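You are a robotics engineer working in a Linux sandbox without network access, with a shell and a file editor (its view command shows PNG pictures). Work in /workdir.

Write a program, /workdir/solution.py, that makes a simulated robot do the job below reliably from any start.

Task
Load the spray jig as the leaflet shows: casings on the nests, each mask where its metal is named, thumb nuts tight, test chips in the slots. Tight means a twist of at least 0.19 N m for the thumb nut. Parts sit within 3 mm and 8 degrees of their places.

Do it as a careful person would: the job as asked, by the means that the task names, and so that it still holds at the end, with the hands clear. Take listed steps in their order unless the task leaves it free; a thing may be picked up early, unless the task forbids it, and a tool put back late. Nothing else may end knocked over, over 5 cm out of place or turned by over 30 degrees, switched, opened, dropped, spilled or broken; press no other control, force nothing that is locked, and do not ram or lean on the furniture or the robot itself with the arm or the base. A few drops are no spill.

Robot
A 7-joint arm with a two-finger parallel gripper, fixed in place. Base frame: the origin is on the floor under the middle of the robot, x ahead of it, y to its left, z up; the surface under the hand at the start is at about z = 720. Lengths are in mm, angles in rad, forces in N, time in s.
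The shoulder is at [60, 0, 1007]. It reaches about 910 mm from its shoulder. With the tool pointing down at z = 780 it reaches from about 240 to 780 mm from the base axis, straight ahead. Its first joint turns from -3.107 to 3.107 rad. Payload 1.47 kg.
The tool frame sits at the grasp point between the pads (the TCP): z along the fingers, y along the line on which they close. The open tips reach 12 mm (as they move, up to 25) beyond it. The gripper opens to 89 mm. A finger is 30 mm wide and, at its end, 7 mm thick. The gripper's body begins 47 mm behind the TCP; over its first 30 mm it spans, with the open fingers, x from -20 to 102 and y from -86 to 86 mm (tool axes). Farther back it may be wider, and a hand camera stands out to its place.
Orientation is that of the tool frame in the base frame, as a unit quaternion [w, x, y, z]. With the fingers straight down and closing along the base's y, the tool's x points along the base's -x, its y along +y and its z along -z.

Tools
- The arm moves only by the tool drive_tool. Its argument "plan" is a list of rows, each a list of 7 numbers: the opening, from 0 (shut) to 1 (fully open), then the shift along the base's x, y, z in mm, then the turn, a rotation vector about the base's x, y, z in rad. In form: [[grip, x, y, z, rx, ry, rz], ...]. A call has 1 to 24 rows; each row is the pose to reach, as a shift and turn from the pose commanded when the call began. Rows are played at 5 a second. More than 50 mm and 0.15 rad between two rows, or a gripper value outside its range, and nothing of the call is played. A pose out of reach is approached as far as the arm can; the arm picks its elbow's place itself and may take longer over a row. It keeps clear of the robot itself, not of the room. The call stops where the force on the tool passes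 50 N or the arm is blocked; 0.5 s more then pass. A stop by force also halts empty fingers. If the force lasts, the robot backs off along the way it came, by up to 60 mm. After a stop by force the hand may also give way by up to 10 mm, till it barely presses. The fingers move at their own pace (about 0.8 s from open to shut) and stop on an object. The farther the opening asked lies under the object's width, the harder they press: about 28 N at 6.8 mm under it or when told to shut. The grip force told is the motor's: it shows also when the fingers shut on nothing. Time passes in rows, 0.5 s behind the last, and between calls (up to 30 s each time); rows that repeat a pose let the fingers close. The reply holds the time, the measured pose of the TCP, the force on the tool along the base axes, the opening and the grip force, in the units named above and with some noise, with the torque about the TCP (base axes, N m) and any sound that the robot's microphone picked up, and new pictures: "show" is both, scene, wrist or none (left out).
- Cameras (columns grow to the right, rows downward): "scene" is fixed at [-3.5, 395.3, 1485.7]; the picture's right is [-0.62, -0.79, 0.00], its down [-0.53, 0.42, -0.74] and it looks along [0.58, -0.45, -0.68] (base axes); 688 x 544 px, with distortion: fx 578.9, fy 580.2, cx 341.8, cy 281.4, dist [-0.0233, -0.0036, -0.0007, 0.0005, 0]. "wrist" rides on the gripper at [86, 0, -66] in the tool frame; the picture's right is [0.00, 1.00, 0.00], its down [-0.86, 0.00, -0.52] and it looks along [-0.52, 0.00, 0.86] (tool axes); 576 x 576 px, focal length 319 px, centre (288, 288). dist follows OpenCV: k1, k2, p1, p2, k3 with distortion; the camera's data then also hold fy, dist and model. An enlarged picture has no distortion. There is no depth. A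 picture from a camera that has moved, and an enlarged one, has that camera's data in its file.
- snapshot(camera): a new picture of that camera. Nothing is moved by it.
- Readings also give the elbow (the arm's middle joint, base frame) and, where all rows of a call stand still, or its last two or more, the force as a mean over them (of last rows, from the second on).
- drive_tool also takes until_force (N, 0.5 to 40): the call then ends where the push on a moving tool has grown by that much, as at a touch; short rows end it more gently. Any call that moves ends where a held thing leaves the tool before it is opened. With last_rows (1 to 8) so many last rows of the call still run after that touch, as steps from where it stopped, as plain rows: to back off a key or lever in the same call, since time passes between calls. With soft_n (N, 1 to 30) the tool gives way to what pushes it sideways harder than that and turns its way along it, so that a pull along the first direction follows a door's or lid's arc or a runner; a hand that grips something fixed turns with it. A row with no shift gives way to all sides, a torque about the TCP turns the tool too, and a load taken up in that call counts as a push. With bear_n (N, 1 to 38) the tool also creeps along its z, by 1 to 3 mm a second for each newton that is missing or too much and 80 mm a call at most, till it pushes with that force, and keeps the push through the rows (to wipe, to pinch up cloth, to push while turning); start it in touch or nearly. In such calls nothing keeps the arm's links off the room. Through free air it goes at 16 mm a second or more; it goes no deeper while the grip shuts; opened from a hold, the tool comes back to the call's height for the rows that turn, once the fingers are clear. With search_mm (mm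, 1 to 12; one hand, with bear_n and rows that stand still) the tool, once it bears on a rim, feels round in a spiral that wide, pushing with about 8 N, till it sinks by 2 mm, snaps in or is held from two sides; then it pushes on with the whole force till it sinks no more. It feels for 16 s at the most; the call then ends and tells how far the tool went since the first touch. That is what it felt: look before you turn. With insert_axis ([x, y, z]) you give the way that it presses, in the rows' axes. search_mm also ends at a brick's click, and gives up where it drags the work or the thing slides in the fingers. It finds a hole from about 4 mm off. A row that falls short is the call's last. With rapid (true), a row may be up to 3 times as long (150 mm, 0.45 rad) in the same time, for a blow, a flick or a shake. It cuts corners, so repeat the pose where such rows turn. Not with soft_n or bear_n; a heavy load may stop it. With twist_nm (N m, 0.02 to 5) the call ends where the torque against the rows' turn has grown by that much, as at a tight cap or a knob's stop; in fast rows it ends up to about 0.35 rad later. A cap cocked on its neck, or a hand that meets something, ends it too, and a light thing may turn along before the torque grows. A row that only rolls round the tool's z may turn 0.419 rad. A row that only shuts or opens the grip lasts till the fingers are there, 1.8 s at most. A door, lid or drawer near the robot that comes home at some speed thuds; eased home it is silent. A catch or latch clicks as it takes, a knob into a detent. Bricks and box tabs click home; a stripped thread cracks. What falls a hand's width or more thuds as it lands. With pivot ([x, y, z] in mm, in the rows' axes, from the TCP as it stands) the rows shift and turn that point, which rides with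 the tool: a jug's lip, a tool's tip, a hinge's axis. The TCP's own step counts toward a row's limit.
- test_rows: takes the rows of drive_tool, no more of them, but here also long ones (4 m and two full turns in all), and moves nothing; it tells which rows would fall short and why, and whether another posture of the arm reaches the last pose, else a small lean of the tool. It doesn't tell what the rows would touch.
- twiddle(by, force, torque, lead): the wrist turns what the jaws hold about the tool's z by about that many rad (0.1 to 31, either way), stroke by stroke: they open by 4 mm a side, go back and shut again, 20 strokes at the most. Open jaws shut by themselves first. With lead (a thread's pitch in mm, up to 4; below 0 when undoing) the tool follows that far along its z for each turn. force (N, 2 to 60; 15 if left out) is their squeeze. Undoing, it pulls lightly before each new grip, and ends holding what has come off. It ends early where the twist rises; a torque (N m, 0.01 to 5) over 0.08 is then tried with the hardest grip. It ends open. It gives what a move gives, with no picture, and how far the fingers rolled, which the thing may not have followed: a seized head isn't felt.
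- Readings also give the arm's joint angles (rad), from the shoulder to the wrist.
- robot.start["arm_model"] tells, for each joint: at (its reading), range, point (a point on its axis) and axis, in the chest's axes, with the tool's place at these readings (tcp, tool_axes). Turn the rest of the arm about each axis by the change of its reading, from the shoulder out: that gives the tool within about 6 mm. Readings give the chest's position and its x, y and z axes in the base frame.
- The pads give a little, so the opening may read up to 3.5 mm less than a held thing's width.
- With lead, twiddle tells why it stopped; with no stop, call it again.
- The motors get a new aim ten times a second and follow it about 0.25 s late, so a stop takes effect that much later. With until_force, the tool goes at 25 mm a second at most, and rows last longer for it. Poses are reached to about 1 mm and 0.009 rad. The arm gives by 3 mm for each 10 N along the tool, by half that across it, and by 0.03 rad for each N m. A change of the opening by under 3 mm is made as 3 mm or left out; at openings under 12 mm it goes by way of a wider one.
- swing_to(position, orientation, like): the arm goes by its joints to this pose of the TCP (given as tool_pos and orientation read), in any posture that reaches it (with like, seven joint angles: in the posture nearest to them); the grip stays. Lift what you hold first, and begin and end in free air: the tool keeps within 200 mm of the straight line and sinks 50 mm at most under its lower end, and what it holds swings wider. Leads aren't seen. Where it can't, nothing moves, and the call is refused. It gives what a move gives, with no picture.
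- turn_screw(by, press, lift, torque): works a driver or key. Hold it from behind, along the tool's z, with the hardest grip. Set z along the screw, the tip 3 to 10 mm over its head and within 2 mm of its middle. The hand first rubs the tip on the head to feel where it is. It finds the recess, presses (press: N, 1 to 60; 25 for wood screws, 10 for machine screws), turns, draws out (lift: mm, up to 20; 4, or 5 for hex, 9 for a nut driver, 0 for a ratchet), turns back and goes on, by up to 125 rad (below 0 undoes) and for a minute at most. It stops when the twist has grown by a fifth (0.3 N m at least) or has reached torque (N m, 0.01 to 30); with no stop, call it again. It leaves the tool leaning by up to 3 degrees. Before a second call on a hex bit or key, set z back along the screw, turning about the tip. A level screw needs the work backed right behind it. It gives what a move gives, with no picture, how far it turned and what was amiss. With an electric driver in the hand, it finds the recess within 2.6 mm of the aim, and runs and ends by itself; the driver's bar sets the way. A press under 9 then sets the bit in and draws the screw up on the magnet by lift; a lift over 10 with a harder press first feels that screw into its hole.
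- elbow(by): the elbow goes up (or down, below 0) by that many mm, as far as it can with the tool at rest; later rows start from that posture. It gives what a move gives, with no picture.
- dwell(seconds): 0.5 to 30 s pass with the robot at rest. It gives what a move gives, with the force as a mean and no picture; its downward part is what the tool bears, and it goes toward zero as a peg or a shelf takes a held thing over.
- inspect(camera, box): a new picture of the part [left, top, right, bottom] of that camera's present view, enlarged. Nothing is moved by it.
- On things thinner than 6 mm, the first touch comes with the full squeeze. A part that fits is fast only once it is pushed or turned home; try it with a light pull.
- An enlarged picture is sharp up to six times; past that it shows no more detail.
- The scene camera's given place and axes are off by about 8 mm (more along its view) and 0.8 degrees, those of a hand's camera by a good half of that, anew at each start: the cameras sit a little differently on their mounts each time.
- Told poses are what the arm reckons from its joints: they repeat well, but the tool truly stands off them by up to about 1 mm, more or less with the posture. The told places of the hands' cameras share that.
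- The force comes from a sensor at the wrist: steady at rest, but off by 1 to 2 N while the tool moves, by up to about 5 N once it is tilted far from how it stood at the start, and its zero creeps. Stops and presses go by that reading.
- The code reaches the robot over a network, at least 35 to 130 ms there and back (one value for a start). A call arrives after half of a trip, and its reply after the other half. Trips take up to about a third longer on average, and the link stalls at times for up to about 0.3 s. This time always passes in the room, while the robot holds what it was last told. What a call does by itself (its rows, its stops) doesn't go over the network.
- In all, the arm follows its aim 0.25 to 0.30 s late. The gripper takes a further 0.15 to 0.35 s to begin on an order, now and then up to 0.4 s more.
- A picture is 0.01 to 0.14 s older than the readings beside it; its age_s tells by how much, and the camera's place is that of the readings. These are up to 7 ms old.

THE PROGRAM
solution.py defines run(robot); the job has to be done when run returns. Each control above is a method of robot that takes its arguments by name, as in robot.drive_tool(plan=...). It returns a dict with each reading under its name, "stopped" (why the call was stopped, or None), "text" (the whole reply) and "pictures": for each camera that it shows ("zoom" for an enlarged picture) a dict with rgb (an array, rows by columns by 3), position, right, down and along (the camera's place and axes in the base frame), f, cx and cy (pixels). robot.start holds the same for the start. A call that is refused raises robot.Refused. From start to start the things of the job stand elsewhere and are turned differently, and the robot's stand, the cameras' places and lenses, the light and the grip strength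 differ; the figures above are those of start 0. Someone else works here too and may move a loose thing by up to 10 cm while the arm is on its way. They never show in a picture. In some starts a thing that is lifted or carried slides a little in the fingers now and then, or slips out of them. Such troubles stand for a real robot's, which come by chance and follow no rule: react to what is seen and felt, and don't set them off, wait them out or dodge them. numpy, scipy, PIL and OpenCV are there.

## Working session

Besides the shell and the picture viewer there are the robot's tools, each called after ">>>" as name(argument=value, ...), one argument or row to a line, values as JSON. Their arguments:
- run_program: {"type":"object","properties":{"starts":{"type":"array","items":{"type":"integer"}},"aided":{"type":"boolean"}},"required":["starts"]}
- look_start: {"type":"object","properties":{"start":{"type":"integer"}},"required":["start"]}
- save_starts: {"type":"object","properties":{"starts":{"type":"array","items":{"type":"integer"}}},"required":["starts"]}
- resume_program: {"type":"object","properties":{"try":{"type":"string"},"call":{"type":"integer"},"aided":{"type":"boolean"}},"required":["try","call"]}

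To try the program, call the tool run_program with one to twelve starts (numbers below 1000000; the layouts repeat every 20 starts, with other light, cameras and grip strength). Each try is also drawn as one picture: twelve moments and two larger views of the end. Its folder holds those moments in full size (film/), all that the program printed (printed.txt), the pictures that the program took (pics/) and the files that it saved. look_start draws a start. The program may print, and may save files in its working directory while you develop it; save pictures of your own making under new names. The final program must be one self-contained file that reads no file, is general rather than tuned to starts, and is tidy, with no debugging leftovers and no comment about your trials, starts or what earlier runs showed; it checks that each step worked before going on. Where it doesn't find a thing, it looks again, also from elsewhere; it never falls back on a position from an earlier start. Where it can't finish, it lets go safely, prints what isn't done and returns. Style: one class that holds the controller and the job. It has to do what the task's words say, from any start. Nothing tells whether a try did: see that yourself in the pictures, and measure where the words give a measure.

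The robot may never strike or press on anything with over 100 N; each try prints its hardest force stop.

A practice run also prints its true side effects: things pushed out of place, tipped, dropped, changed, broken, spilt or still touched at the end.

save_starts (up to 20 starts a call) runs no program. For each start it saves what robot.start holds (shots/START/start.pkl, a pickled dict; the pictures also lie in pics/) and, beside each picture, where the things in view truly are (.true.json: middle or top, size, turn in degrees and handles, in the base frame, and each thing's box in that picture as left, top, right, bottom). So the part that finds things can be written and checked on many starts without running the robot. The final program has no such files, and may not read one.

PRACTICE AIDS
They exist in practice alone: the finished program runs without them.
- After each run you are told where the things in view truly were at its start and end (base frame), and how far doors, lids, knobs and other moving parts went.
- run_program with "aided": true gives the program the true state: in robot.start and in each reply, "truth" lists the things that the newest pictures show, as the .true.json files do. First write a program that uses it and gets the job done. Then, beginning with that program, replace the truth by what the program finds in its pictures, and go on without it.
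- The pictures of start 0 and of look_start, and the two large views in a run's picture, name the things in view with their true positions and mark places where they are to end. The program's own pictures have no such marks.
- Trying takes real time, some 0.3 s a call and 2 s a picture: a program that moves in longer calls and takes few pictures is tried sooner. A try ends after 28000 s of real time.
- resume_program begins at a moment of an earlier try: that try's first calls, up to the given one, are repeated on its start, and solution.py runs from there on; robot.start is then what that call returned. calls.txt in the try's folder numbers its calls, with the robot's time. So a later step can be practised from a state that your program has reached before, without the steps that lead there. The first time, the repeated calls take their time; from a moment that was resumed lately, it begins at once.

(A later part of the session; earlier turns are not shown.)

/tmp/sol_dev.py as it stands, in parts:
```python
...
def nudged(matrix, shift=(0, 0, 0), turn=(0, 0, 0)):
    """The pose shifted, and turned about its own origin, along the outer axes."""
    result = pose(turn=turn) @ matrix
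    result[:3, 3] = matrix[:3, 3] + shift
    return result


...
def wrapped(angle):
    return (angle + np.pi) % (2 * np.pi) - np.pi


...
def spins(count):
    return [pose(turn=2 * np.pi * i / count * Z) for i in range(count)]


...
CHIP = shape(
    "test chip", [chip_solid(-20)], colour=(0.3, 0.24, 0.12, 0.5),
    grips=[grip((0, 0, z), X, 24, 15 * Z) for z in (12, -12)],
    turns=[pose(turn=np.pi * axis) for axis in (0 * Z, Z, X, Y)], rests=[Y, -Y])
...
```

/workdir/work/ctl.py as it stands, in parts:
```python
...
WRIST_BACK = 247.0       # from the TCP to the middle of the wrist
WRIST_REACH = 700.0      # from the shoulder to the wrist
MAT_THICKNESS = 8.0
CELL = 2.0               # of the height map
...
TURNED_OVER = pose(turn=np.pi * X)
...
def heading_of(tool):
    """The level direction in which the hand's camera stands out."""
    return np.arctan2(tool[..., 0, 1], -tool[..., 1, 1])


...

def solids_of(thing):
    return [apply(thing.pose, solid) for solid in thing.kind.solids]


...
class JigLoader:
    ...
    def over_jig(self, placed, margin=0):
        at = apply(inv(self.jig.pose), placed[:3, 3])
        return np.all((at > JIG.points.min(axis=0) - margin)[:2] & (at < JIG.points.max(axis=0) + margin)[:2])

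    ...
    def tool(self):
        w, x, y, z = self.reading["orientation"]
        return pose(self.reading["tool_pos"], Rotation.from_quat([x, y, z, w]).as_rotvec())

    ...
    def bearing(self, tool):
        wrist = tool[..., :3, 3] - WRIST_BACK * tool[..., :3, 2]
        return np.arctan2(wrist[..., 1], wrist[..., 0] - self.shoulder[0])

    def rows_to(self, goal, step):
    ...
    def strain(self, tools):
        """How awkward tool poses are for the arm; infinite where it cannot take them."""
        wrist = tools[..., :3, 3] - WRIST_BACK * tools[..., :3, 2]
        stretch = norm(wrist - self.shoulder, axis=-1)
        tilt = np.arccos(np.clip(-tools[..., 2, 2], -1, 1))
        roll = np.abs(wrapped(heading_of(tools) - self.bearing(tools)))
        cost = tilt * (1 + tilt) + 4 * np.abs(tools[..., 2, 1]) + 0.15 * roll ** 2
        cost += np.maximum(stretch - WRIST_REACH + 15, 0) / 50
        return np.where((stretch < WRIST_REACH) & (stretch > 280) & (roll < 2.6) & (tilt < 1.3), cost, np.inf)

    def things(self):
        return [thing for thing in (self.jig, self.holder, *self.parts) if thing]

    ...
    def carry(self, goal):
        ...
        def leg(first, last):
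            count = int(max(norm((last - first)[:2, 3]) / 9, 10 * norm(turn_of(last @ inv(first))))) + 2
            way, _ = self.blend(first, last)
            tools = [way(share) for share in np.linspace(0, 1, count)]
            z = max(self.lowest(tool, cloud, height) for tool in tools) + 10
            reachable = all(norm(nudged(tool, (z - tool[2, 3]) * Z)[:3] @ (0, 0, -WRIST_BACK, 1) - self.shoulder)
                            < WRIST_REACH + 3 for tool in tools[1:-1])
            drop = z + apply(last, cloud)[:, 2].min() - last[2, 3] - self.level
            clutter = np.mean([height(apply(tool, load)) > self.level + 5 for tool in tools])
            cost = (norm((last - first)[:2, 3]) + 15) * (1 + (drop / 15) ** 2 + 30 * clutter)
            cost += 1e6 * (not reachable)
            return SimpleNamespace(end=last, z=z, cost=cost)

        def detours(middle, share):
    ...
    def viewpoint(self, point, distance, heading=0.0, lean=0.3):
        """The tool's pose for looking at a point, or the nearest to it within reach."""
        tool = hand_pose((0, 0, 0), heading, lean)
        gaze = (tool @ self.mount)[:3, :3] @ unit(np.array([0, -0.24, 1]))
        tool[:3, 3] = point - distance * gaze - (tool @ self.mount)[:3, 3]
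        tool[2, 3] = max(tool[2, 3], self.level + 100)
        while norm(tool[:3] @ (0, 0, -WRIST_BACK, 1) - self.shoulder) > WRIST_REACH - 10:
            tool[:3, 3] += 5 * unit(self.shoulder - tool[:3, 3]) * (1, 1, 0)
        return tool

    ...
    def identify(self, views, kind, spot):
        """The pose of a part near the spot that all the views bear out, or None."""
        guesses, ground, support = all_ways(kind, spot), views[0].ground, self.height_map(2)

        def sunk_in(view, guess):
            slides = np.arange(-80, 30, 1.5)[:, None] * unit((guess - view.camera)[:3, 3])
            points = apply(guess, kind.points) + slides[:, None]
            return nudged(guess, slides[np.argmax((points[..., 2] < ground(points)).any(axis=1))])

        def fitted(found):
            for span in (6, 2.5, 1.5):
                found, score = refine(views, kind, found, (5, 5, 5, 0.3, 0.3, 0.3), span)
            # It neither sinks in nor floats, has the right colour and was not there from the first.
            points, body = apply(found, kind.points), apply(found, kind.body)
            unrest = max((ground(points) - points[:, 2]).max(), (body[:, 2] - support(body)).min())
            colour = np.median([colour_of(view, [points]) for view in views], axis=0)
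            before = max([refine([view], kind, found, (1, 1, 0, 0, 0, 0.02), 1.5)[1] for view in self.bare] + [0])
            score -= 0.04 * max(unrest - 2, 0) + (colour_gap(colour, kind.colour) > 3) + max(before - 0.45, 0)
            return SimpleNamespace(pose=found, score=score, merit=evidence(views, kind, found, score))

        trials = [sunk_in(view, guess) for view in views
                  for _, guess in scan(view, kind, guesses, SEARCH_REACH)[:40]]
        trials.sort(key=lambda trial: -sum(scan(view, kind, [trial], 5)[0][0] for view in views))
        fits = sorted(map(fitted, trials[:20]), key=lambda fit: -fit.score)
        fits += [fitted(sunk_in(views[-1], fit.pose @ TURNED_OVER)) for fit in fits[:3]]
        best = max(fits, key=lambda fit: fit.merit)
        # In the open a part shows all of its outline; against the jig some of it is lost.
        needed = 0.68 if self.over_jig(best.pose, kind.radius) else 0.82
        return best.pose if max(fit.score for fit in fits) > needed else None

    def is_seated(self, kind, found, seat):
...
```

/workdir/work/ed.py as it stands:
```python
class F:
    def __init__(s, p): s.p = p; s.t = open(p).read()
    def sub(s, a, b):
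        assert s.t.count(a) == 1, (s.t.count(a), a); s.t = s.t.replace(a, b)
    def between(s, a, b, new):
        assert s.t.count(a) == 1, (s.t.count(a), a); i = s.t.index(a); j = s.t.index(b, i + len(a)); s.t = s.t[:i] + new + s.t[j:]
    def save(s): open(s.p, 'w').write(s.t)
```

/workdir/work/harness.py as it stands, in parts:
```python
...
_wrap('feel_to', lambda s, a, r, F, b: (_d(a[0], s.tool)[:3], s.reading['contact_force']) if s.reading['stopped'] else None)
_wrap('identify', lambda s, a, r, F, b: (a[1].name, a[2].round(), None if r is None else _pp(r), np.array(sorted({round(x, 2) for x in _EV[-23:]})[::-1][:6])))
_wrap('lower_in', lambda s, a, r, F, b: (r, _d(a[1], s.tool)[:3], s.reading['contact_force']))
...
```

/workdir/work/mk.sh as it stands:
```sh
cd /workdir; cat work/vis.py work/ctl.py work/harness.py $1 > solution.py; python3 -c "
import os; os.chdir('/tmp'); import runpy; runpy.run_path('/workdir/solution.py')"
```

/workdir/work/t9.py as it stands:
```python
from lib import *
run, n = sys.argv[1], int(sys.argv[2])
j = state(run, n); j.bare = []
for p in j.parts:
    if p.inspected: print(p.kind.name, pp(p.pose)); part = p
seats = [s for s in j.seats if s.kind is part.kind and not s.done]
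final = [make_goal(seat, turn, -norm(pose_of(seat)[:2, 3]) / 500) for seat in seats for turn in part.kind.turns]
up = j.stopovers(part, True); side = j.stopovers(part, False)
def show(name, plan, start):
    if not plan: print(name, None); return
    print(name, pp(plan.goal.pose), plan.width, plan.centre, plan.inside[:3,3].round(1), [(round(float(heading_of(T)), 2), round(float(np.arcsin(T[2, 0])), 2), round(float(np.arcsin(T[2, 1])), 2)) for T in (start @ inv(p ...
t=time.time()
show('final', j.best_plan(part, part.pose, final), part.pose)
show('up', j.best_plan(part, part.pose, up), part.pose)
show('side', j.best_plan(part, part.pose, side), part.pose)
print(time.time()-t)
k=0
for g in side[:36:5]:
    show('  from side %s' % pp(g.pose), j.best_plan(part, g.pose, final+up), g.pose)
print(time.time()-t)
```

```bash
cd /workdir && cut -c1-190 runs/026_start107/log.txt | head -50; sleep 100; cat work/t8.out
```

```text
@ 80 transfer
147/80 plan casing [ 504.  -189.8  735.3 -180.     0.    30.2] -> [ 504.5 -190.1  745.5   -0.   -88.2  150. ] w 32 [-8.5  0.  -2. ] in [-0.3 -0.  23.7] head/lean [(0.53, -0.32), (-0.52, 1.28
153/82 swing [1.672, 0.407, -1.967, 2.354, 0.853, 0.651, -0.86] -> [-0.222, -0.058, 0.003, 2.185, 0.098, 0.719, -0.281]
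156/84 see_again [-0.11 -0.53  0.    0.    0.   -0.32] [1. 1.]
164/89 pick op 31.6 27.4 err [ 0.09  0.    0.34  0.03  0.25 -0.08]
173/94 see_in_hand [ 0.65 -0.29 -0.91  1.34 -0.31 -1.7 ] [0.99 0.99 0.99 0.99 0.99]
177/97 feel_to [ 0.12 -0.54  3.26] [-0.7, 0.2, 0.7]
177/97 lower_in True [ 0.12 -0.54  0.76] [-0.7, 0.2, 0.7]
## Trying again: the casing was set down to be gripped anew
@ 99 recover
185/103 drive SHORT [   0.65   -1.48 -126.85    0.15    0.05    0.56] [-1.637, 2.039, 1.26, 2.669, -0.208, -1.653, -1.817] [-0.3, -0.2, 0.2] clock: 184.7 | tool_pos: [485.8, -181.4, 830.9] |
189/104 swing [-1.637, 2.039, 1.26, 2.669, -0.208, -1.653, -1.817] -> [-0.485, -0.061, 0.265, 2.183, 0.122, 0.724, -0.3]
200/110 follow [-0.55 -0.16  0.42  0.    0.   -0.04] [0.95]
200/110 identify casing [ 504. -190.  738.] [ 504.7 -191.3  745.5  -48.8  -89.5 -161.2] [1.   0.9  0.85 0.83 0.79 0.78]
200/110 laid_to_rest [ 504.5 -191.1  745.5   -0.   -88.2  149.9] [0.97 1.  ]
200/110 search_near casing True (array([ 504.5, -191.1,  745.5,   -0. ,  -88.2,  149.9]), False)
207/112 follow [ 0.37 -0.18 -0.35  0.    0.    0.09] [0.97]
207/112 check_jig [-0.62, 0.005, 0.407, 2.477, 0.374, 0.239, -0.553]
@ 112 transfer
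207/112 plan casing [ 504.5 -191.1  745.5   -0.   -88.2  149.9] -> [ 504.5 -190.1  742.7   -0.   -28.6  150. ] w 32 [-8.5  0.  -2. ] in [-6.3  0.  14.8] head/lean [(-0.52, -0.24), (-0.52, 0.
212/115 see_again [-0.05  0.07  0.   -0.    0.   -0.01] [0.99 0.99]
220/120 pick op 31.6 26.8 err [ 0.34  0.    0.31 -0.05  0.06  0.34]
224/124 see_in_hand [ 0.13  0.91 -0.99  4.18 -2.1  -1.82] [1. 1. 1. 1. 1.]
228/127 feel_to [0.1  0.31 2.5 ] [-0.1, 0.0, 1.2]
228/127 lower_in True [ 0.1   0.31 -0.  ] [-0.1, 0.0, 1.2]
## Trying again: the casing was set down to be gripped anew
@ 129 recover
241/134 swing [1.955, 0.34, -2.189, 2.733, 0.415, -0.175, -0.003] -> [-0.262, -0.056, 0.049, 2.183, 0.096, 0.723, -0.278]
252/140 follow [-0.79  0.43  0.37  0.    0.    0.03] [0.94]
252/140 identify casing [ 504. -190.  738.] [ 499.6 -186.5  735.3   -0.9   -0.   148.4] [1.   0.63]
252/140 laid_to_rest [ 499.7 -186.4  735.3   -0.    -0.   148.4] [1. 1.]
252/140 search_near casing True (array([ 499.7, -186.4,  735.3,   -0. ,   -0. ,  148.4]), False)
261/142 swing [-0.728, -0.508, 0.311, 2.69, 0.358, 0.511, -0.333] -> [-0.295, -0.052, 0.079, 2.178, 0.101, 0.728, -0.278]
262/144 follow [ 0.31 -0.92 -0.74  0.    0.   -0.17] [0.97]
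262/144 check_jig [-0.269, 0.0, 0.059, 2.484, 0.398, 0.234, -0.585]
@ 144 transfer
262/144 plan casing [ 499.7 -186.4  735.3   -0.    -0.   148.4] -> [ 601.   -19.9  749.1    0.     0.  -179.8] w 30.1 [-5.5  1.8 -2. ] in [-3.9 -4.3 19.6] head/lean [(-0.03, -0.0), (0.53, -0
265/146 see_again [ 0.08 -0.23  0.    0.    0.   -0.06] [1. 1.]
272/151 pick op 29.6 22.4 err [ 0.35  0.    0.63  0.    0.11 -0.08]
280/157 see_in_hand [ 0.28  0.44 -1.    0.91  0.03  0.12] [0.91 0.83 0.87 0.91 0.87]
280/158 follow [0.92 0.1  0.41 0.   0.   0.17] [0.88]
285/161 feel_to [ 0.39 -0.13  3.37] [-0.4, 0.2, 0.4]
285/161 lower_in True [ 0.39 -0.13  0.87] [-0.4, 0.2, 0.4]
288/164 sits True [-0.09 -0.23  1.11 -0.12 -0.05 -0.02] [0.93]
## step done
## Not done: casing, casing, casing, casing, casing
cpu 15
101/50 casing old None                                     new 579 -186 749 -28 17 116    up 0.92 side 0.00 down 0.54 8s
101/64 casing old [584.3 221.2 735. -1.3 -1. 175. ]        new 584 221 735 -1 -1 175      up 1.00 side 0.00 down 0.61 8s
101/71 casing old None                                     new None                       up 0.00 side 0.57 down 0.00 8s
101/77 casing old [ 580.2 -186. 749.3 -30. 16.5 116.3]     new 586 -190 753 0 -33 0       up 0.69 side 0.27 down 0.51 7s
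101/124 casing old [ 649.2 -55.3 749.7 -16.5 9.2 -163.9]    new 649 -54 746 166 8 -163     up 0.89 side 0.00 down 0.96 7s
101/216 casing old [503.5 -17.3 739.2 -5. 0.7 120. ]        new 504 -17 734 179 0 120      up 0.80 side 0.00 down 0.94 7s
102/118 test c old [ 546.5 -53.2 735.8 107. 4.5 -104.6]     new 546 -53 736 107 4 -105     up 0.00 side 0.99 down 0.00 6s
102/141 test c old [609.1 12.8 748.7 -90. 69.1 89.3]        new 609 13 749 90 69 90        up 0.00 side 0.89 down 0.00 6s
102/157 test c old None                                     new None                       up -0.85 side 0.36 down -1.20 6s
102/171 test c old [ 461.1 -467.9 744.7 -67.7 89.1 -157.5]  new None                       up 0.00 side 0.71 down 0.00 6s
102/187 test c old [ 456.6 -452.5 740.7 -88.1 -79.3 178. ]  new None                       up 0.00 side 0.80 down 0.00 6s
102/203 test c old [ 456.7 -484.9 739.9 91.2 79.6 1.2]      new None                       up 0.00 side 0.73 down 0.00 6s
102/225 test c old None                                     new None                       up 0.06 side -0.51 down 0.03 6s
102/254 test c old [ 470.5 -439.7 737.4 -91.7 -67.1 1.9]    new 470 -440 737 -92 -67 2     up 0.00 side 0.84 down 0.00 6s
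102/270 test c old [ 469.7 -439.5 733.9 -94.2 41.8 -3.9]    new 470 -439 734 94 -42 176    up 0.00 side 0.83 down 0.00 6s
102/303 test c old [ 470. -440. 733. -90.3 42.3 -0.4]       new None                       up 0.00 side 0.80 down 0.00 6s
102/433 test c old [ 491.7 -526.8 730.9 42. -85.4 -41.7]    new None                       up 0.00 side 0.74 down 0.00 5s
100/120 test c old [ 542.3 -44.1 734.5 -72.9 0.9 -106.9]    new 542 -44 734 -73 1 -107     up 0.00 side 0.99 down 0.00 6s
100/162 test c old [ 553.9 23.3 737.7 -106.7 -15. 49.7]     new 554 23 738 -107 -15 50     up 0.00 side 0.99 down 0.00 6s
100/185 test c old [ 638.3 -124.9 764.4 101.4 -15.7 47.4]   new 638 -125 764 -79 -16 47    up 0.24 side 0.86 down -0.04 6s
106/128 thumb  old [668.4 -63.4 750.2 90.3 85.8 6.6]        new 669 -63 750 90 83 6        up 0.60 side 0.85 down 0.56 4s
106/144 thumb  old [722.9 -63.9 740.3 88.7 68.9 -1.9]       new 723 -64 740 -87 81 -178    up 0.00 side 0.89 down 0.00 3s
106/177 thumb  old [ 661. 96.4 736.6 -1.6 -1.3 -145.7]      new 661 96 737 0 2 -28         up 0.96 side 0.00 down 0.61 4s
106/206 thumb  old [587.6 -30.8 768. -1.2 0.3 128.8]        new 587 -31 768 0 -0 -176      up 0.94 side 0.00 down 0.55 4s
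103/188 copper old None                                     new 586 -5 753 1 6 163         up 0.94 side 0.00 down 0.48 7s
103/204 copper old None                                     new 587 -5 752 1 6 163         up 0.95 side 0.00 down 0.50 7s
103/216 copper old None                                     new 586 -5 753 1 6 163         up 0.97 side 0.00 down 0.52 7s
103/228 copper old None                                     new 586 -5 753 -1 -6 -17       up 0.94 side 0.00 down 0.49 7s
105/50 casing old [671. -40.7 752.2 -1.6 -25.4 134.9]      new 671 -41 752 -2 -25 135     up 0.98 side 0.00 down 0.37 7s
105/92 casing old [716. -14.3 739.4 1.4 -0.4 3. ]          new 716 -14 735 179 -0 3       up 0.77 side 0.00 down 0.90 7s
105/182 casing old [ 508.3 -189.5 740.7 -11.6 -5.2 -22.5]   new 508 -190 735 179 0 -22     up 0.86 side 0.00 down 0.92 7s
105/288 casing old [ 508.7 -193.2 739.9 -3.1 -2.4 -3.1]     new 509 -193 735 178 0 -3      up 0.88 side 0.00 down 0.94 7s
105/395 casing old [ 509.2 -193.7 740.8 -11.1 0.9 -2.1]     new 509 -194 735 178 -0 -2     up 0.89 side 0.00 down 0.93 7s
105/503 casing old [ 509.7 -193. 740.6 13.7 -1.2 -1.1]      new 510 -193 736 178 1 -2      up 0.84 side 0.00 down 0.90 7s
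```

```bash
cd /workdir && python3 - <<'EOF'
import sys; sys.path.insert(0, 'work')
from ed import F
c = F('work/ctl.py')
c.sub('''WRIST_REACH = 700.0      # from the shoulder to the wrist
''', '''WRIST_REACH = 700.0      # from the shoulder to the wrist, with the arm stretched
WRIST_NEAR = 360.0       # and with the arm folded
''')
c.sub('''def solids_of(thing):''', '''def wrist_of(tool):
    return tool[..., :3, 3] - WRIST_BACK * tool[..., :3, 2]


def solids_of(thing):''')
c.sub('''        wrist = tool[..., :3, 3] - WRIST_BACK * tool[..., :3, 2]
        return np.arctan2(wrist[..., 1], wrist[..., 0] - self.shoulder[0])
''', '''        out = wrist_of(tool) - self.shoulder
        return np.arctan2(out[..., 1], out[..., 0])

    def stretch(self, tool):
        return norm(wrist_of(tool) - self.shoulder, axis=-1)
''')
c.between('''        wrist = tools[..., :3, 3] - WRIST_BACK * tools[..., :3, 2]
''', '''    def things(self):''', '''        stretch, spread = self.stretch(tools), norm((wrist_of(tools) - self.shoulder)[..., :2], axis=-1)
        tilt = np.arccos(np.clip(-tools[..., 2, 2], -1, 1))
        roll = np.abs(wrapped(heading_of(tools) - self.bearing(tools)))
        cost = tilt * (1 + tilt) + 4 * np.abs(tools[..., 2, 1]) + 0.15 * roll ** 2
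        cost += (np.maximum(stretch - WRIST_REACH + 15, 0) + np.maximum(WRIST_NEAR - spread, 0)) / 50
        possible = (stretch < WRIST_REACH) & (spread > WRIST_NEAR - 80) & (roll < 2.6) & (tilt < 1.3)
        return np.where(possible, cost, np.inf)

''')
c.sub('''            reachable = all(norm(nudged(tool, (z - tool[2, 3]) * Z)[:3] @ (0, 0, -WRIST_BACK, 1) - self.shoulder)
                            < WRIST_REACH + 3 for tool in tools[1:-1])
''', '''            stretch = self.stretch(np.array([nudged(tool, (z - tool[2, 3]) * Z) for tool in tools]))
            awkward = np.maximum(stretch - WRIST_REACH - 3, WRIST_NEAR - stretch).clip(0).max()
''')
c.sub('''            cost += 1e6 * (not reachable)
            return SimpleNamespace(end=last, z=z, cost=cost)
''', '''            return SimpleNamespace(end=last, z=z, cost=cost + 1e4 * awkward)
''')
c.sub('''        while norm(tool[:3] @ (0, 0, -WRIST_BACK, 1) - self.shoulder) > WRIST_REACH - 10:
''', '''        if self.stretch(tool) < WRIST_NEAR and lean > -0.3:
            return self.viewpoint(point, distance, heading, lean - 0.05)
        while self.stretch(tool) > WRIST_REACH - 10:
''')
c.sub('''        fits += [fitted(sunk_in(views[-1], fit.pose @ TURNED_OVER)) for fit in fits[:3]]
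''', '''        # Turned over, or by a third, a part may look much the same.
        for turns in (spins(3)[1:], [TURNED_OVER]):
            fits += [fitted(sunk_in(views[-1], fit.pose @ turn)) for fit in fits[:3] for turn in turns]
            fits.sort(key=lambda fit: -fit.score)
''')
c.sub('''        needed = 0.68 if self.over_jig(best.pose, kind.radius) else 0.82
        return best.pose if max(fit.score for fit in fits) > needed else None
''', '''        needed = 0.68 if self.over_jig(best.pose, kind.radius) else 0.9 if kind is CHIP else 0.82
        return best.pose if fits[0].score > needed else None
''')
c.save()
h = F('work/harness.py'); h.sub("_EV[-23:]", "_EV[-29:]"); h.save()
EOF
grep -n "WRIST_BACK" work/ctl.py; echo "QUIET=0" > work/h_none.py; sh work/mk.sh; cd work; python3 t8.py 025_start101:3 025_start102:7,8; python3 t9.py 025_start107 79 2>&1 | grep -v Warn | head -7 | cut -c1-190
```

```text
7:WRIST_BACK = 247.0       # from the TCP to the middle of the wrist
34:    return tool[..., :3, 3] - WRIST_BACK * tool[..., :3, 2]
101/77 casing old [ 580.2 -186. 749.3 -30. 16.5 116.3]     new 580 -186 749 -30 16 117    up 0.95 side 0.27 down 0.58 5s
102/241 test c old None                                     new None                       up 0.00 side 0.48 down 0.30 4s
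102/247 test c old None                                     new None                       up 0.36 side 0.52 down 0.43 4s
casing [ 504.  -189.8  735.3 -180.     0.    30.2]
final None
up None
side [ 504.5 -190.1  745.5    0.   -88.2 -150. ] 32 [-8.5  0.  -2. ] [-0.3 -0.  23.7] [(0.53, -0.32, -0.0), (0.52, 1.28, -0.0)]
0.4906771183013916
  from side [ 504.5 -190.1  745.5   -0.   -88.2    0. ] [ 504.5 -190.1  742.7   -0.   -28.6  -30. ] 32 [-8.5  0.  -2. ] [ 0.7 -0.  16.6] [(-0.0, 0.64, 0.0), (-0.52, -0.4, 0.0)]
  from side [ 504.5 -190.1  745.5   -0.   -88.2  150. ] [ 504.5 -190.1  742.7   -0.   -28.6  120. ] 32 [-8.5  0.  -2. ] [-6.3  0.  14.8] [(-0.52, -0.24, -0.0), (-1.05, 0.8, -0.0)]
```

>>> run_program(
  starts=[16,17,18,19,24,27,29,32,33,34],
)

```text
start 16: the program ran to its end; ended at 1362 s after 653 calls; force stops 0; side effects: spray chip0 is still touched; picture: runs/027_start16/film.png
truly, at the start (base frame, mm): white casing middle [725.0, 290.0, 735.0], turned -82.0 degrees; white casing middle [725.0, 220.0, 735.0], turned -100.0 degrees; white casing middle [655.0, 290.0, 735.0], turned -87.0 degrees; white casing middle [655.0, 220.0, 735.0], turned 82.0 degrees; white casing middle [585.0, 290.0, 735.0], turned 95.0 degrees; white casing middle [585.0, 220.0, 735.0], turned 86.0 degrees; brass spray mask middle [665.0, -402.0, 739.0], turned -88.0 degrees; steel spray mask middle [665.0, -487.0, 739.0], turned -92.0 degrees; copper spray mask middle [665.0, -317.0, 739.0], turned -89.0 degrees; test chip middle [510.0, 280.0, 751.0], turned -90.0 degrees; test chip middle [510.0, 230.0, 751.0], turned -90.0 degrees; thumb nut middle [540.0, -315.0, 736.0], turned -90.0 degrees; thumb nut middle [540.0, -377.0, 736.0],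 turned -90.0 degrees; thumb nut middle [540.0, -439.0, 736.0], turned -90.0 degrees
truly, at the end (base frame, mm): white casing middle [657.0, -105.0, 750.0], turned -90.0 degrees; white casing middle [658.0, -20.0, 750.0], turned -90.0 degrees; white casing middle [657.0, -191.0, 750.0], turned -91.0 degrees; white casing middle [602.0, -105.0, 750.0], turned 89.0 degrees; white casing middle [602.0, -20.0, 750.0], turned 90.0 degrees; white casing middle [602.0, -190.0, 750.0], turned 90.0 degrees; brass spray mask middle [630.0, -20.0, 749.0], turned -91.0 degrees; steel spray mask middle [630.0, -105.0, 749.0], turned -91.0 degrees; copper spray mask middle [630.0, -190.0, 749.0], turned -90.0 degrees; test chip middle [630.0, 37.0, 933.0], turned 14.0 degrees; test chip middle [630.0, -242.0, 760.0], turned 180.0 degrees; thumb nut middle [629.0, -190.0, 768.0], turned -143.0 degrees; thumb nut middle [630.0, -105.0, 768.0], turned -136.0 degrees; thumb nut middle [630.0, -20.0, 768.0], turned -134.0 degrees; spray jig board middle [625.0, -95.0, 733.0], turned -90.0 degrees; spray jig middle [625.0, -105.0, 747.0], turned -90.0 degrees
     ~~~~~~~~~~~~^^
Refused: it found no way there; nothing moved

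Trying again: it found no way there; nothing moved
^^^^^^^
                                       like=[bearing, 0.2, 0, 1.7, 0, 1.3, bearing])
                                       ^^^^^^^^^^^^^^^^^^^^^^^^^^^^^^^^^^^^^^^^^^^^^
  File "solution.py", line 1574, in call
    r = getattr(s.r, name)(**k); s.n += 1
           ~~~~~~~~~~~~^^
Refused: it found no way there; nothing moved

Trying again: it found no way there; nothing moved
^^^^^^^
                                       like=[bearing, 0.2, 0, 1.7, 0, 1.3, bearing])
                                       ^^^^^^^^^^^^^^^^^^^^^^^^^^^^^^^^^^^^^^^^^^^^^
  File "solution.py", line 1574, in call
    r = getattr(s.r, name)(**k); s.n += 1
           ~~~~~~~~~~~~^^
Refused: it found no way there; nothing moved

Trying again: it found no way there; nothing moved
^^^^^^^
                                       like=[bearing, 0.2, 0, 1.7, 0, 1.3, bearing])
                                       ^^^^^^^^^^^^^^^^^^^^^^^^^^^^^^^^^^^^^^^^^^^^^
  File "solution.py", line 1574, in call
    r = getattr(s.r, name)(**k); s.n += 1
           ~~~~~~~~~~~~^^
Refused: it found no way there; nothing moved

Trying again: it found no way there; nothing moved
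Giving up: it found no way there; nothing moved
^^^^^^^
                                       like=[bearing, 0.2, 0, 1.7, 0, 1.3, bearing])
                                       ^^^^^^^^^^^^^^^^^^^^^^^^^^^^^^^^^^^^^^^^^^^^^
  File "solution.py", line 1574, in call
    r = getattr(s.r, name)(**k); s.n += 1
           ~~~~~~~~~~~~^^
Refused: it found no way there; nothing moved

The hand could not be cleared: it found no way there; nothing moved
Not done: test chip

start 17: the program ran to its end; ended at 1103 s after 431 calls; force stops 0; side effects: none; picture: runs/027_start17/film.png
truly, at the start (base frame, mm): white casing middle [725.0, 290.0, 735.0], turned -82.0 degrees; white casing middle [725.0, 220.0, 735.0], turned -100.0 degrees; white casing middle [655.0, 290.0, 735.0], turned -87.0 degrees; white casing middle [655.0, 220.0, 735.0], turned 82.0 degrees; white casing middle [585.0, 290.0, 735.0], turned 95.0 degrees; white casing middle [585.0, 220.0, 735.0], turned 86.0 degrees; brass spray mask middle [665.0, -402.0, 739.0], turned -88.0 degrees; steel spray mask middle [665.0, -487.0, 739.0], turned -92.0 degrees; copper spray mask middle [665.0, -317.0, 739.0], turned -89.0 degrees; test chip middle [510.0, 280.0, 751.0], turned -90.0 degrees; test chip middle [510.0, 230.0, 751.0], turned -90.0 degrees; thumb nut middle [540.0, -315.0, 736.0], turned -90.0 degrees; thumb nut middle [540.0, -377.0, 736.0], turned -90.0 degrees; thumb nut middle [540.0, -439.0, 736.0], turned -90.0 degrees; spray jig middle [625.0, -105.0, 747.0], turned -90.0 degrees; spray jig board middle [625.0, -95.0, 733.0], turned -90.0 degrees
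truly, at the end (base frame, mm): white casing middle [658.0, -191.0, 750.0], turned -90.0 degrees; white casing middle [658.0, -21.0, 750.0], turned -90.0 degrees; white casing middle [658.0, -106.0, 750.0], turned -90.0 degrees; white casing middle [602.0, -21.0, 750.0], turned 90.0 degrees; white casing middle [603.0, -106.0, 750.0], turned 90.0 degrees; white casing middle [602.0, -191.0, 750.0], turned 90.0 degrees; brass spray mask middle [630.0, -21.0, 749.0], turned -91.0 degrees; steel spray mask middle [630.0, -106.0, 749.0], turned -90.0 degrees; copper spray mask middle [630.0, -191.0, 749.0], turned -91.0 degrees; test chip middle [630.0, 31.0, 760.0], turned 0.0 degrees; test chip middle [630.0, -243.0, 760.0], turned 180.0 degrees; thumb nut middle [630.0, -191.0, 768.0], turned 159.0 degrees; thumb nut middle [630.0, -106.0, 768.0], turned -138.0 degrees; thumb nut middle [630.0, -21.0, 768.0], turned -138.0 degrees; spray jig middle [625.0, -106.0, 747.0], turned -90.0 degrees; spray jig board middle [625.0, -95.0, 733.0], turned -90.0 degrees
The jig is loaded.

start 18: the program ran to its end; ended at 1096 s after 425 calls; force stops 0; side effects: none; picture: runs/027_start18/film.png
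truly, at the start (base frame, mm): white casing middle [725.0, 290.0, 735.0], turned -82.0 degrees; white casing middle [725.0, 220.0, 735.0], turned -100.0 degrees; white casing middle [655.0, 290.0, 735.0], turned -87.0 degrees; white casing middle [655.0, 220.0, 735.0], turned 82.0 degrees; white casing middle [585.0, 290.0, 735.0], turned 95.0 degrees; white casing middle [585.0, 220.0, 735.0], turned 86.0 degrees; brass spray mask middle [665.0, -402.0, 739.0], turned -88.0 degrees; steel spray mask middle [665.0, -487.0, 739.0], turned -92.0 degrees; copper spray mask middle [665.0, -317.0, 739.0], turned -89.0 degrees; test chip middle [510.0, 280.0, 751.0], turned -90.0 degrees; test chip middle [510.0, 230.0, 751.0], turned -90.0 degrees; thumb nut middle [540.0, -315.0, 736.0], turned -90.0 degrees; thumb nut middle [540.0, -377.0, 736.0], turned -90.0 degrees; thumb nut middle [540.0, -439.0, 736.0], turned -90.0 degrees
truly, at the end (base frame, mm): white casing middle [658.0, -106.0, 750.0], turned -90.0 degrees; white casing middle [658.0, -21.0, 750.0], turned -90.0 degrees; white casing middle [658.0, -191.0, 750.0], turned -90.0 degrees; white casing middle [603.0, -20.0, 750.0], turned 89.0 degrees; white casing middle [602.0, -106.0, 750.0], turned 90.0 degrees; white casing middle [602.0, -191.0, 750.0], turned 90.0 degrees; brass spray mask middle [630.0, -21.0, 749.0], turned -91.0 degrees; steel spray mask middle [630.0, -105.0, 749.0], turned -90.0 degrees; copper spray mask middle [630.0, -191.0, 749.0], turned -90.0 degrees; test chip middle [630.0, 32.0, 760.0], turned 0.0 degrees; test chip middle [630.0, -242.0, 760.0], turned 180.0 degrees; thumb nut middle [630.0, -191.0, 768.0], turned -157.0 degrees; thumb nut middle [630.0, -106.0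, 768.0], turned -133.0 degrees; thumb nut middle [630.0, -21.0, 768.0], turned -140.0 degrees; spray jig middle [625.0, -106.0, 747.0], turned -90.0 degrees; spray jig board middle [625.0, -95.0, 733.0], turned -90.0 degrees
The jig is loaded.

start 19: the program ran to its end; ended at 1083 s after 447 calls; force stops 0; side effects: none; picture: runs/027_start19/film.png
truly, at the start (base frame, mm): white casing middle [725.0, 290.0, 735.0], turned -82.0 degrees; white casing middle [725.0, 220.0, 735.0], turned -100.0 degrees; white casing middle [655.0, 290.0, 735.0], turned -87.0 degrees; white casing middle [655.0, 220.0, 735.0], turned 82.0 degrees; white casing middle [585.0, 290.0, 735.0], turned 95.0 degrees; white casing middle [585.0, 220.0, 735.0], turned 86.0 degrees; brass spray mask middle [665.0, -402.0, 739.0], turned -88.0 degrees; steel spray mask middle [665.0, -487.0, 739.0], turned -92.0 degrees; copper spray mask middle [665.0, -317.0, 739.0], turned -89.0 degrees; test chip middle [510.0, 280.0, 751.0], turned -90.0 degrees; test chip middle [510.0, 230.0, 751.0], turned -90.0 degrees; thumb nut middle [540.0, -315.0, 736.0], turned -90.0 degrees; thumb nut middle [540.0, -377.0, 736.0], turned -90.0 degrees; thumb nut middle [540.0, -439.0, 736.0], turned -90.0 degrees; spray jig board middle [625.0, -95.0, 733.0], turned -90.0 degrees; spray jig middle [625.0, -105.0, 747.0], turned -90.0 degrees
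truly, at the end (base frame, mm): white casing middle [658.0, -20.0, 750.0], turned -90.0 degrees; white casing middle [658.0, -105.0, 750.0], turned -90.0 degrees; white casing middle [658.0, -190.0, 750.0], turned -91.0 degrees; white casing middle [602.0, -105.0, 750.0], turned 90.0 degrees; white casing middle [602.0, -190.0, 750.0], turned 90.0 degrees; white casing middle [602.0, -20.0, 750.0], turned 90.0 degrees; brass spray mask middle [630.0, -20.0, 749.0], turned -91.0 degrees; steel spray mask middle [630.0, -105.0, 749.0], turned -90.0 degrees; copper spray mask middle [630.0, -190.0, 749.0], turned -91.0 degrees; test chip middle [630.0, 32.0, 760.0], turned 0.0 degrees; test chip middle [630.0, -243.0, 760.0], turned 180.0 degrees; thumb nut middle [630.0, -190.0, 768.0], turned -152.0 degrees; thumb nut middle [630.0, -105.0, 768.0], turned -137.0 degrees; thumb nut middle [630.0, -20.0, 768.0], turned -141.0 degrees; spray jig middle [625.0, -105.0, 747.0], turned -90.0 degrees; spray jig board middle [625.0, -95.0, 733.0], turned -90.0 degrees
Trying again: the casing is not as it was
Trying again: the casing may be upside down
The jig is loaded.

start 24: the program ran to its end; ended at 1115 s after 443 calls; force stops 0; side effects: none; picture: runs/027_start24/film.png
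truly, at the start (base frame, mm): white casing middle [725.0, 290.0, 735.0], turned -82.0 degrees; white casing middle [725.0, 220.0, 735.0], turned -100.0 degrees; white casing middle [655.0, 290.0, 735.0], turned -87.0 degrees; white casing middle [655.0, 220.0, 735.0], turned 82.0 degrees; white casing middle [585.0, 290.0, 735.0], turned 95.0 degrees; white casing middle [585.0, 220.0, 735.0], turned 86.0 degrees; brass spray mask middle [665.0, -402.0, 739.0], turned -88.0 degrees; steel spray mask middle [665.0, -487.0, 739.0], turned -92.0 degrees; copper spray mask middle [665.0, -317.0, 739.0], turned -89.0 degrees; test chip middle [510.0, 280.0, 751.0], turned -90.0 degrees; test chip middle [510.0, 230.0, 751.0], turned -90.0 degrees; thumb nut middle [540.0, -315.0, 736.0], turned -90.0 degrees; thumb nut middle [540.0, -377.0, 736.0], turned -90.0 degrees; thumb nut middle [540.0, -439.0, 736.0], turned -90.0 degrees; spray jig middle [625.0, -105.0, 747.0], turned -90.0 degrees; spray jig board middle [625.0, -95.0, 733.0], turned -90.0 degrees
truly, at the end (base frame, mm): white casing middle [657.0, -190.0, 750.0], turned -90.0 degrees; white casing middle [658.0, -20.0, 750.0], turned -90.0 degrees; white casing middle [658.0, -105.0, 750.0], turned -90.0 degrees; white casing middle [602.0, -190.0, 750.0], turned 90.0 degrees; white casing middle [602.0, -105.0, 750.0], turned 90.0 degrees; white casing middle [602.0, -20.0, 750.0], turned 90.0 degrees; brass spray mask middle [630.0, -20.0, 749.0], turned -90.0 degrees; steel spray mask middle [630.0, -106.0, 749.0], turned -90.0 degrees; copper spray mask middle [630.0, -190.0, 749.0], turned -91.0 degrees; test chip middle [630.0, 32.0, 760.0], turned 0.0 degrees; test chip middle [629.0,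 -242.0, 760.0], turned 180.0 degrees; thumb nut middle [630.0, -190.0, 768.0], turned -162.0 degrees; thumb nut middle [630.0, -105.0, 768.0], turned -159.0 degrees; thumb nut middle [630.0, -20.0, 768.0], turned -163.0 degrees; spray jig middle [625.0, -105.0, 747.0], turned -90.0 degrees; spray jig board middle [625.0, -95.0, 733.0], turned -90.0 degrees
The jig is loaded.

start 27: the program ran to its end; ended at 1136 s after 439 calls; force stops 0; side effects: none; picture: runs/027_start27/film.png
truly, at the start (base frame, mm): white casing middle [725.0, 290.0, 735.0], turned -82.0 degrees; white casing middle [725.0, 220.0, 735.0], turned -100.0 degrees; white casing middle [655.0, 290.0, 735.0], turned -87.0 degrees; white casing middle [655.0, 220.0, 735.0], turned 82.0 degrees; white casing middle [585.0, 290.0, 735.0], turned 95.0 degrees; white casing middle [585.0, 220.0, 735.0], turned 86.0 degrees; brass spray mask middle [665.0, -402.0, 739.0], turned -88.0 degrees; steel spray mask middle [665.0, -487.0, 739.0], turned -92.0 degrees; copper spray mask middle [665.0, -317.0, 739.0], turned -89.0 degrees; test chip middle [510.0, 280.0, 751.0], turned -90.0 degrees; test chip middle [510.0, 230.0, 751.0], turned -90.0 degrees; thumb nut middle [540.0, -315.0, 736.0], turned -90.0 degrees; thumb nut middle [540.0, -377.0, 736.0], turned -90.0 degrees; thumb nut middle [540.0, -439.0, 736.0], turned -90.0 degrees; spray jig middle [625.0, -105.0, 747.0], turned -90.0 degrees; spray jig board middle [625.0, -95.0, 733.0], turned -90.0 degrees
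truly, at the end (base frame, mm): white casing middle [658.0, -190.0, 750.0], turned -90.0 degrees; white casing middle [658.0, -105.0, 750.0], turned -90.0 degrees; white casing middle [658.0, -20.0, 750.0], turned -90.0 degrees; white casing middle [602.0, -105.0, 750.0], turned 90.0 degrees; white casing middle [602.0, -20.0, 750.0], turned 90.0 degrees; white casing middle [602.0, -190.0, 750.0], turned 90.0 degrees; brass spray mask middle [631.0, -21.0, 749.0], turned -90.0 degrees; steel spray mask middle [631.0, -106.0, 749.0], turned -90.0 degrees; copper spray mask middle [630.0, -190.0, 749.0], turned -90.0 degrees; test chip middle [630.0, 31.0, 760.0], turned 0.0 degrees; test chip middle [630.0, -243.0, 760.0], turned 180.0 degrees; thumb nut middle [630.0, -190.0, 768.0], turned -173.0 degrees; thumb nut middle [630.0, -105.0, 768.0], turned -135.0 degrees; thumb nut middle [630.0, -20.0, 768.0], turned -139.0 degrees; spray jig middle [625.0, -105.0, 747.0], turned -90.0 degrees; spray jig board middle [625.0, -95.0, 733.0], turned -90.0 degrees
Trying again: the test chip does not sit right
The jig is loaded.

start 29: the program ran to its end; ended at 1105 s after 441 calls; force stops 0; side effects: none; picture: runs/027_start29/film.png
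truly, at the start (base frame, mm): white casing middle [725.0, 290.0, 735.0], turned -82.0 degrees; white casing middle [725.0, 220.0, 735.0], turned -100.0 degrees; white casing middle [655.0, 290.0, 735.0], turned -87.0 degrees; white casing middle [655.0, 220.0, 735.0], turned 82.0 degrees; white casing middle [585.0, 290.0, 735.0], turned 95.0 degrees; white casing middle [585.0, 220.0, 735.0], turned 86.0 degrees; brass spray mask middle [665.0, -402.0, 739.0], turned -88.0 degrees; steel spray mask middle [665.0, -487.0, 739.0], turned -92.0 degrees; copper spray mask middle [665.0, -317.0, 739.0], turned -89.0 degrees; test chip middle [510.0, 280.0, 751.0], turned -90.0 degrees; test chip middle [510.0, 230.0, 751.0], turned -90.0 degrees; thumb nut middle [540.0, -315.0, 736.0], turned -90.0 degrees; thumb nut middle [540.0, -377.0, 736.0], turned -90.0 degrees; thumb nut middle [540.0, -439.0, 736.0], turned -90.0 degrees; spray jig board middle [625.0, -95.0, 733.0], turned -90.0 degrees; spray jig middle [625.0, -105.0, 747.0], turned -90.0 degrees
truly, at the end (base frame, mm): white casing middle [657.0, -20.0, 750.0], turned -91.0 degrees; white casing middle [658.0, -190.0, 750.0], turned -90.0 degrees; white casing middle [658.0, -105.0, 750.0], turned -90.0 degrees; white casing middle [602.0, -105.0, 750.0], turned 90.0 degrees; white casing middle [602.0, -190.0, 750.0], turned 90.0 degrees; white casing middle [602.0, -20.0, 750.0], turned 90.0 degrees; brass spray mask middle [630.0, -20.0, 749.0], turned -91.0 degrees; steel spray mask middle [630.0, -105.0, 749.0], turned -91.0 degrees; copper spray mask middle [630.0, -190.0, 749.0], turned -91.0 degrees; test chip middle [630.0, 32.0, 760.0], turned -1.0 degrees; test chip middle [630.0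, -242.0, 760.0], turned 180.0 degrees; thumb nut middle [630.0, -190.0, 768.0], turned -136.0 degrees; thumb nut middle [630.0, -105.0, 768.0], turned -136.0 degrees; thumb nut middle [630.0, -20.0, 768.0], turned -120.0 degrees; spray jig middle [625.0, -105.0, 747.0], turned -90.0 degrees; spray jig board middle [625.0, -95.0, 733.0], turned -90.0 degrees
Trying again: the copper mask is not as it was
The jig is loaded.

start 32: the program ran to its end; ended at 1158 s after 443 calls; force stops 0; side effects: none; picture: runs/027_start32/film.png
truly, at the start (base frame, mm): white casing middle [725.0, 290.0, 735.0], turned -82.0 degrees; white casing middle [725.0, 220.0, 735.0], turned -100.0 degrees; white casing middle [655.0, 290.0, 735.0], turned -87.0 degrees; white casing middle [655.0, 220.0, 735.0], turned 82.0 degrees; white casing middle [585.0, 290.0, 735.0], turned 95.0 degrees; white casing middle [585.0, 220.0, 735.0], turned 86.0 degrees; brass spray mask middle [665.0, -402.0, 739.0], turned -88.0 degrees; steel spray mask middle [665.0, -487.0, 739.0], turned -92.0 degrees; copper spray mask middle [665.0, -317.0, 739.0], turned -89.0 degrees; test chip middle [510.0, 280.0, 751.0], turned -90.0 degrees; test chip middle [510.0, 230.0, 751.0], turned -90.0 degrees; thumb nut middle [540.0, -315.0, 736.0], turned -90.0 degrees; thumb nut middle [540.0, -377.0, 736.0], turned -90.0 degrees; thumb nut middle [540.0, -439.0, 736.0], turned -90.0 degrees; spray jig board middle [625.0, -95.0, 733.0], turned -90.0 degrees; spray jig middle [625.0, -105.0, 747.0], turned -90.0 degrees
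truly, at the end (base frame, mm): white casing middle [656.0, -105.0, 750.0], turned -91.0 degrees; white casing middle [657.0, -20.0, 750.0], turned -90.0 degrees; white casing middle [656.0, -190.0, 750.0], turned -90.0 degrees; white casing middle [601.0, -105.0, 750.0], turned 90.0 degrees; white casing middle [602.0, -20.0, 750.0], turned 89.0 degrees; white casing middle [600.0, -190.0, 750.0], turned 90.0 degrees; brass spray mask middle [629.0, -20.0, 749.0], turned -91.0 degrees; steel spray mask middle [629.0, -105.0, 749.0], turned -90.0 degrees; copper spray mask middle [628.0, -190.0, 749.0], turned -90.0 degrees; test chip middle [629.0, 31.0, 760.0], turned 0.0 degrees; test chip middle [629.0, -242.0, 760.0], turned 180.0 degrees; thumb nut middle [628.0, -190.0, 768.0], turned -134.0 degrees; thumb nut middle [629.0, -105.0, 768.0], turned -179.0 degrees; thumb nut middle [629.0, -20.0, 768.0], turned -138.0 degrees; spray jig middle [624.0, -105.0, 747.0], turned -90.0 degrees; spray jig board middle [625.0, -95.0, 733.0], turned -90.0 degrees
Trying again: the casing is not as it was
The jig is loaded.

start 33: the program ran to its end; ended at 1136 s after 444 calls; force stops 0; side effects: none; picture: runs/027_start33/film.png
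truly, at the start (base frame, mm): white casing middle [725.0, 290.0, 735.0], turned -82.0 degrees; white casing middle [725.0, 220.0, 735.0], turned -100.0 degrees; white casing middle [655.0, 290.0, 735.0], turned -87.0 degrees; white casing middle [655.0, 220.0, 735.0], turned 82.0 degrees; white casing middle [585.0, 290.0, 735.0], turned 95.0 degrees; white casing middle [585.0, 220.0, 735.0], turned 86.0 degrees; brass spray mask middle [665.0, -402.0, 739.0], turned -88.0 degrees; steel spray mask middle [665.0, -487.0, 739.0], turned -92.0 degrees; copper spray mask middle [665.0, -317.0, 739.0], turned -89.0 degrees; test chip middle [510.0, 280.0, 751.0], turned -90.0 degrees; test chip middle [510.0, 230.0, 751.0], turned -90.0 degrees; thumb nut middle [540.0, -315.0, 736.0], turned -90.0 degrees; thumb nut middle [540.0, -377.0, 736.0], turned -90.0 degrees; thumb nut middle [540.0, -439.0, 736.0], turned -90.0 degrees; spray jig middle [625.0, -105.0, 747.0], turned -90.0 degrees; spray jig board middle [625.0, -95.0, 733.0], turned -90.0 degrees
truly, at the end (base frame, mm): white casing middle [658.0, -21.0, 750.0], turned -90.0 degrees; white casing middle [658.0, -106.0, 750.0], turned -90.0 degrees; white casing middle [657.0, -190.0, 750.0], turned -91.0 degrees; white casing middle [602.0, -20.0, 750.0], turned 90.0 degrees; white casing middle [602.0, -190.0, 750.0], turned 90.0 degrees; white casing middle [602.0, -105.0, 750.0], turned 89.0 degrees; brass spray mask middle [630.0, -20.0, 749.0], turned -91.0 degrees; steel spray mask middle [630.0, -105.0, 749.0], turned -91.0 degrees; copper spray mask middle [630.0, -190.0, 749.0], turned -90.0 degrees; test chip middle [630.0, 32.0, 760.0], turned 0.0 degrees; test chip middle [630.0,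 -242.0, 760.0], turned 180.0 degrees; thumb nut middle [630.0, -190.0, 768.0], turned -135.0 degrees; thumb nut middle [630.0, -105.0, 768.0], turned -159.0 degrees; thumb nut middle [630.0, -20.0, 768.0], turned -137.0 degrees; spray jig middle [625.0, -105.0, 747.0], turned -90.0 degrees; spray jig board middle [625.0, -95.0, 733.0], turned -90.0 degrees
Trying again: the casing slipped out of the fingers
The jig is loaded.

start 34: the program ran to its end; ended at 1342 s after 622 calls; force stops 0; side effects: none; picture: runs/027_start34/film.png
truly, at the start (base frame, mm): white casing middle [725.0, 290.0, 735.0], turned -82.0 degrees; white casing middle [725.0, 220.0, 735.0], turned -100.0 degrees; white casing middle [655.0, 290.0, 735.0], turned -87.0 degrees; white casing middle [655.0, 220.0, 735.0], turned 82.0 degrees; white casing middle [585.0, 290.0, 735.0], turned 95.0 degrees; white casing middle [585.0, 220.0, 735.0], turned 86.0 degrees; brass spray mask middle [665.0, -402.0, 739.0], turned -88.0 degrees; steel spray mask middle [665.0, -487.0, 739.0], turned -92.0 degrees; copper spray mask middle [665.0, -317.0, 739.0], turned -89.0 degrees; test chip middle [510.0, 280.0, 751.0], turned -90.0 degrees; test chip middle [510.0, 230.0, 751.0], turned -90.0 degrees; thumb nut middle [540.0, -315.0, 736.0], turned -90.0 degrees; thumb nut middle [540.0, -377.0, 736.0], turned -90.0 degrees; thumb nut middle [540.0, -439.0, 736.0], turned -90.0 degrees; spray jig board middle [625.0, -95.0, 733.0], turned -90.0 degrees
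truly, at the end (base frame, mm): white casing middle [658.0, -21.0, 750.0], turned -90.0 degrees; white casing middle [657.0, -106.0, 750.0], turned -90.0 degrees; white casing middle [657.0, -191.0, 750.0], turned -91.0 degrees; white casing middle [602.0, -105.0, 750.0], turned 90.0 degrees; white casing middle [602.0, -20.0, 750.0], turned 89.0 degrees; white casing middle [602.0, -190.0, 750.0], turned 90.0 degrees; brass spray mask middle [630.0, -20.0, 749.0], turned -91.0 degrees; steel spray mask middle [630.0, -105.0, 749.0], turned -90.0 degrees; copper spray mask middle [630.0, -190.0, 749.0], turned -91.0 degrees; test chip middle [630.0, 32.0, 760.0], turned -1.0 degrees; test chip middle [630.0, -242.0, 760.0], turned 179.0 degrees; thumb nut middle [629.0, -190.0, 768.0], turned -137.0 degrees; thumb nut middle [630.0, -105.0, 768.0], turned -142.0 degrees; thumb nut middle [630.0, -20.0, 768.0], turned -144.0 degrees; spray jig middle [625.0, -105.0, 747.0], turned -90.0 degrees; spray jig board middle [625.0, -95.0, 733.0], turned -90.0 degrees
Trying again: the copper mask slipped out of the fingers
Trying again: the copper mask was set down to be gripped anew
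Trying again: the copper mask slipped out of the fingers
Trying again: the test chip does not go into its place
The jig is loaded.
```

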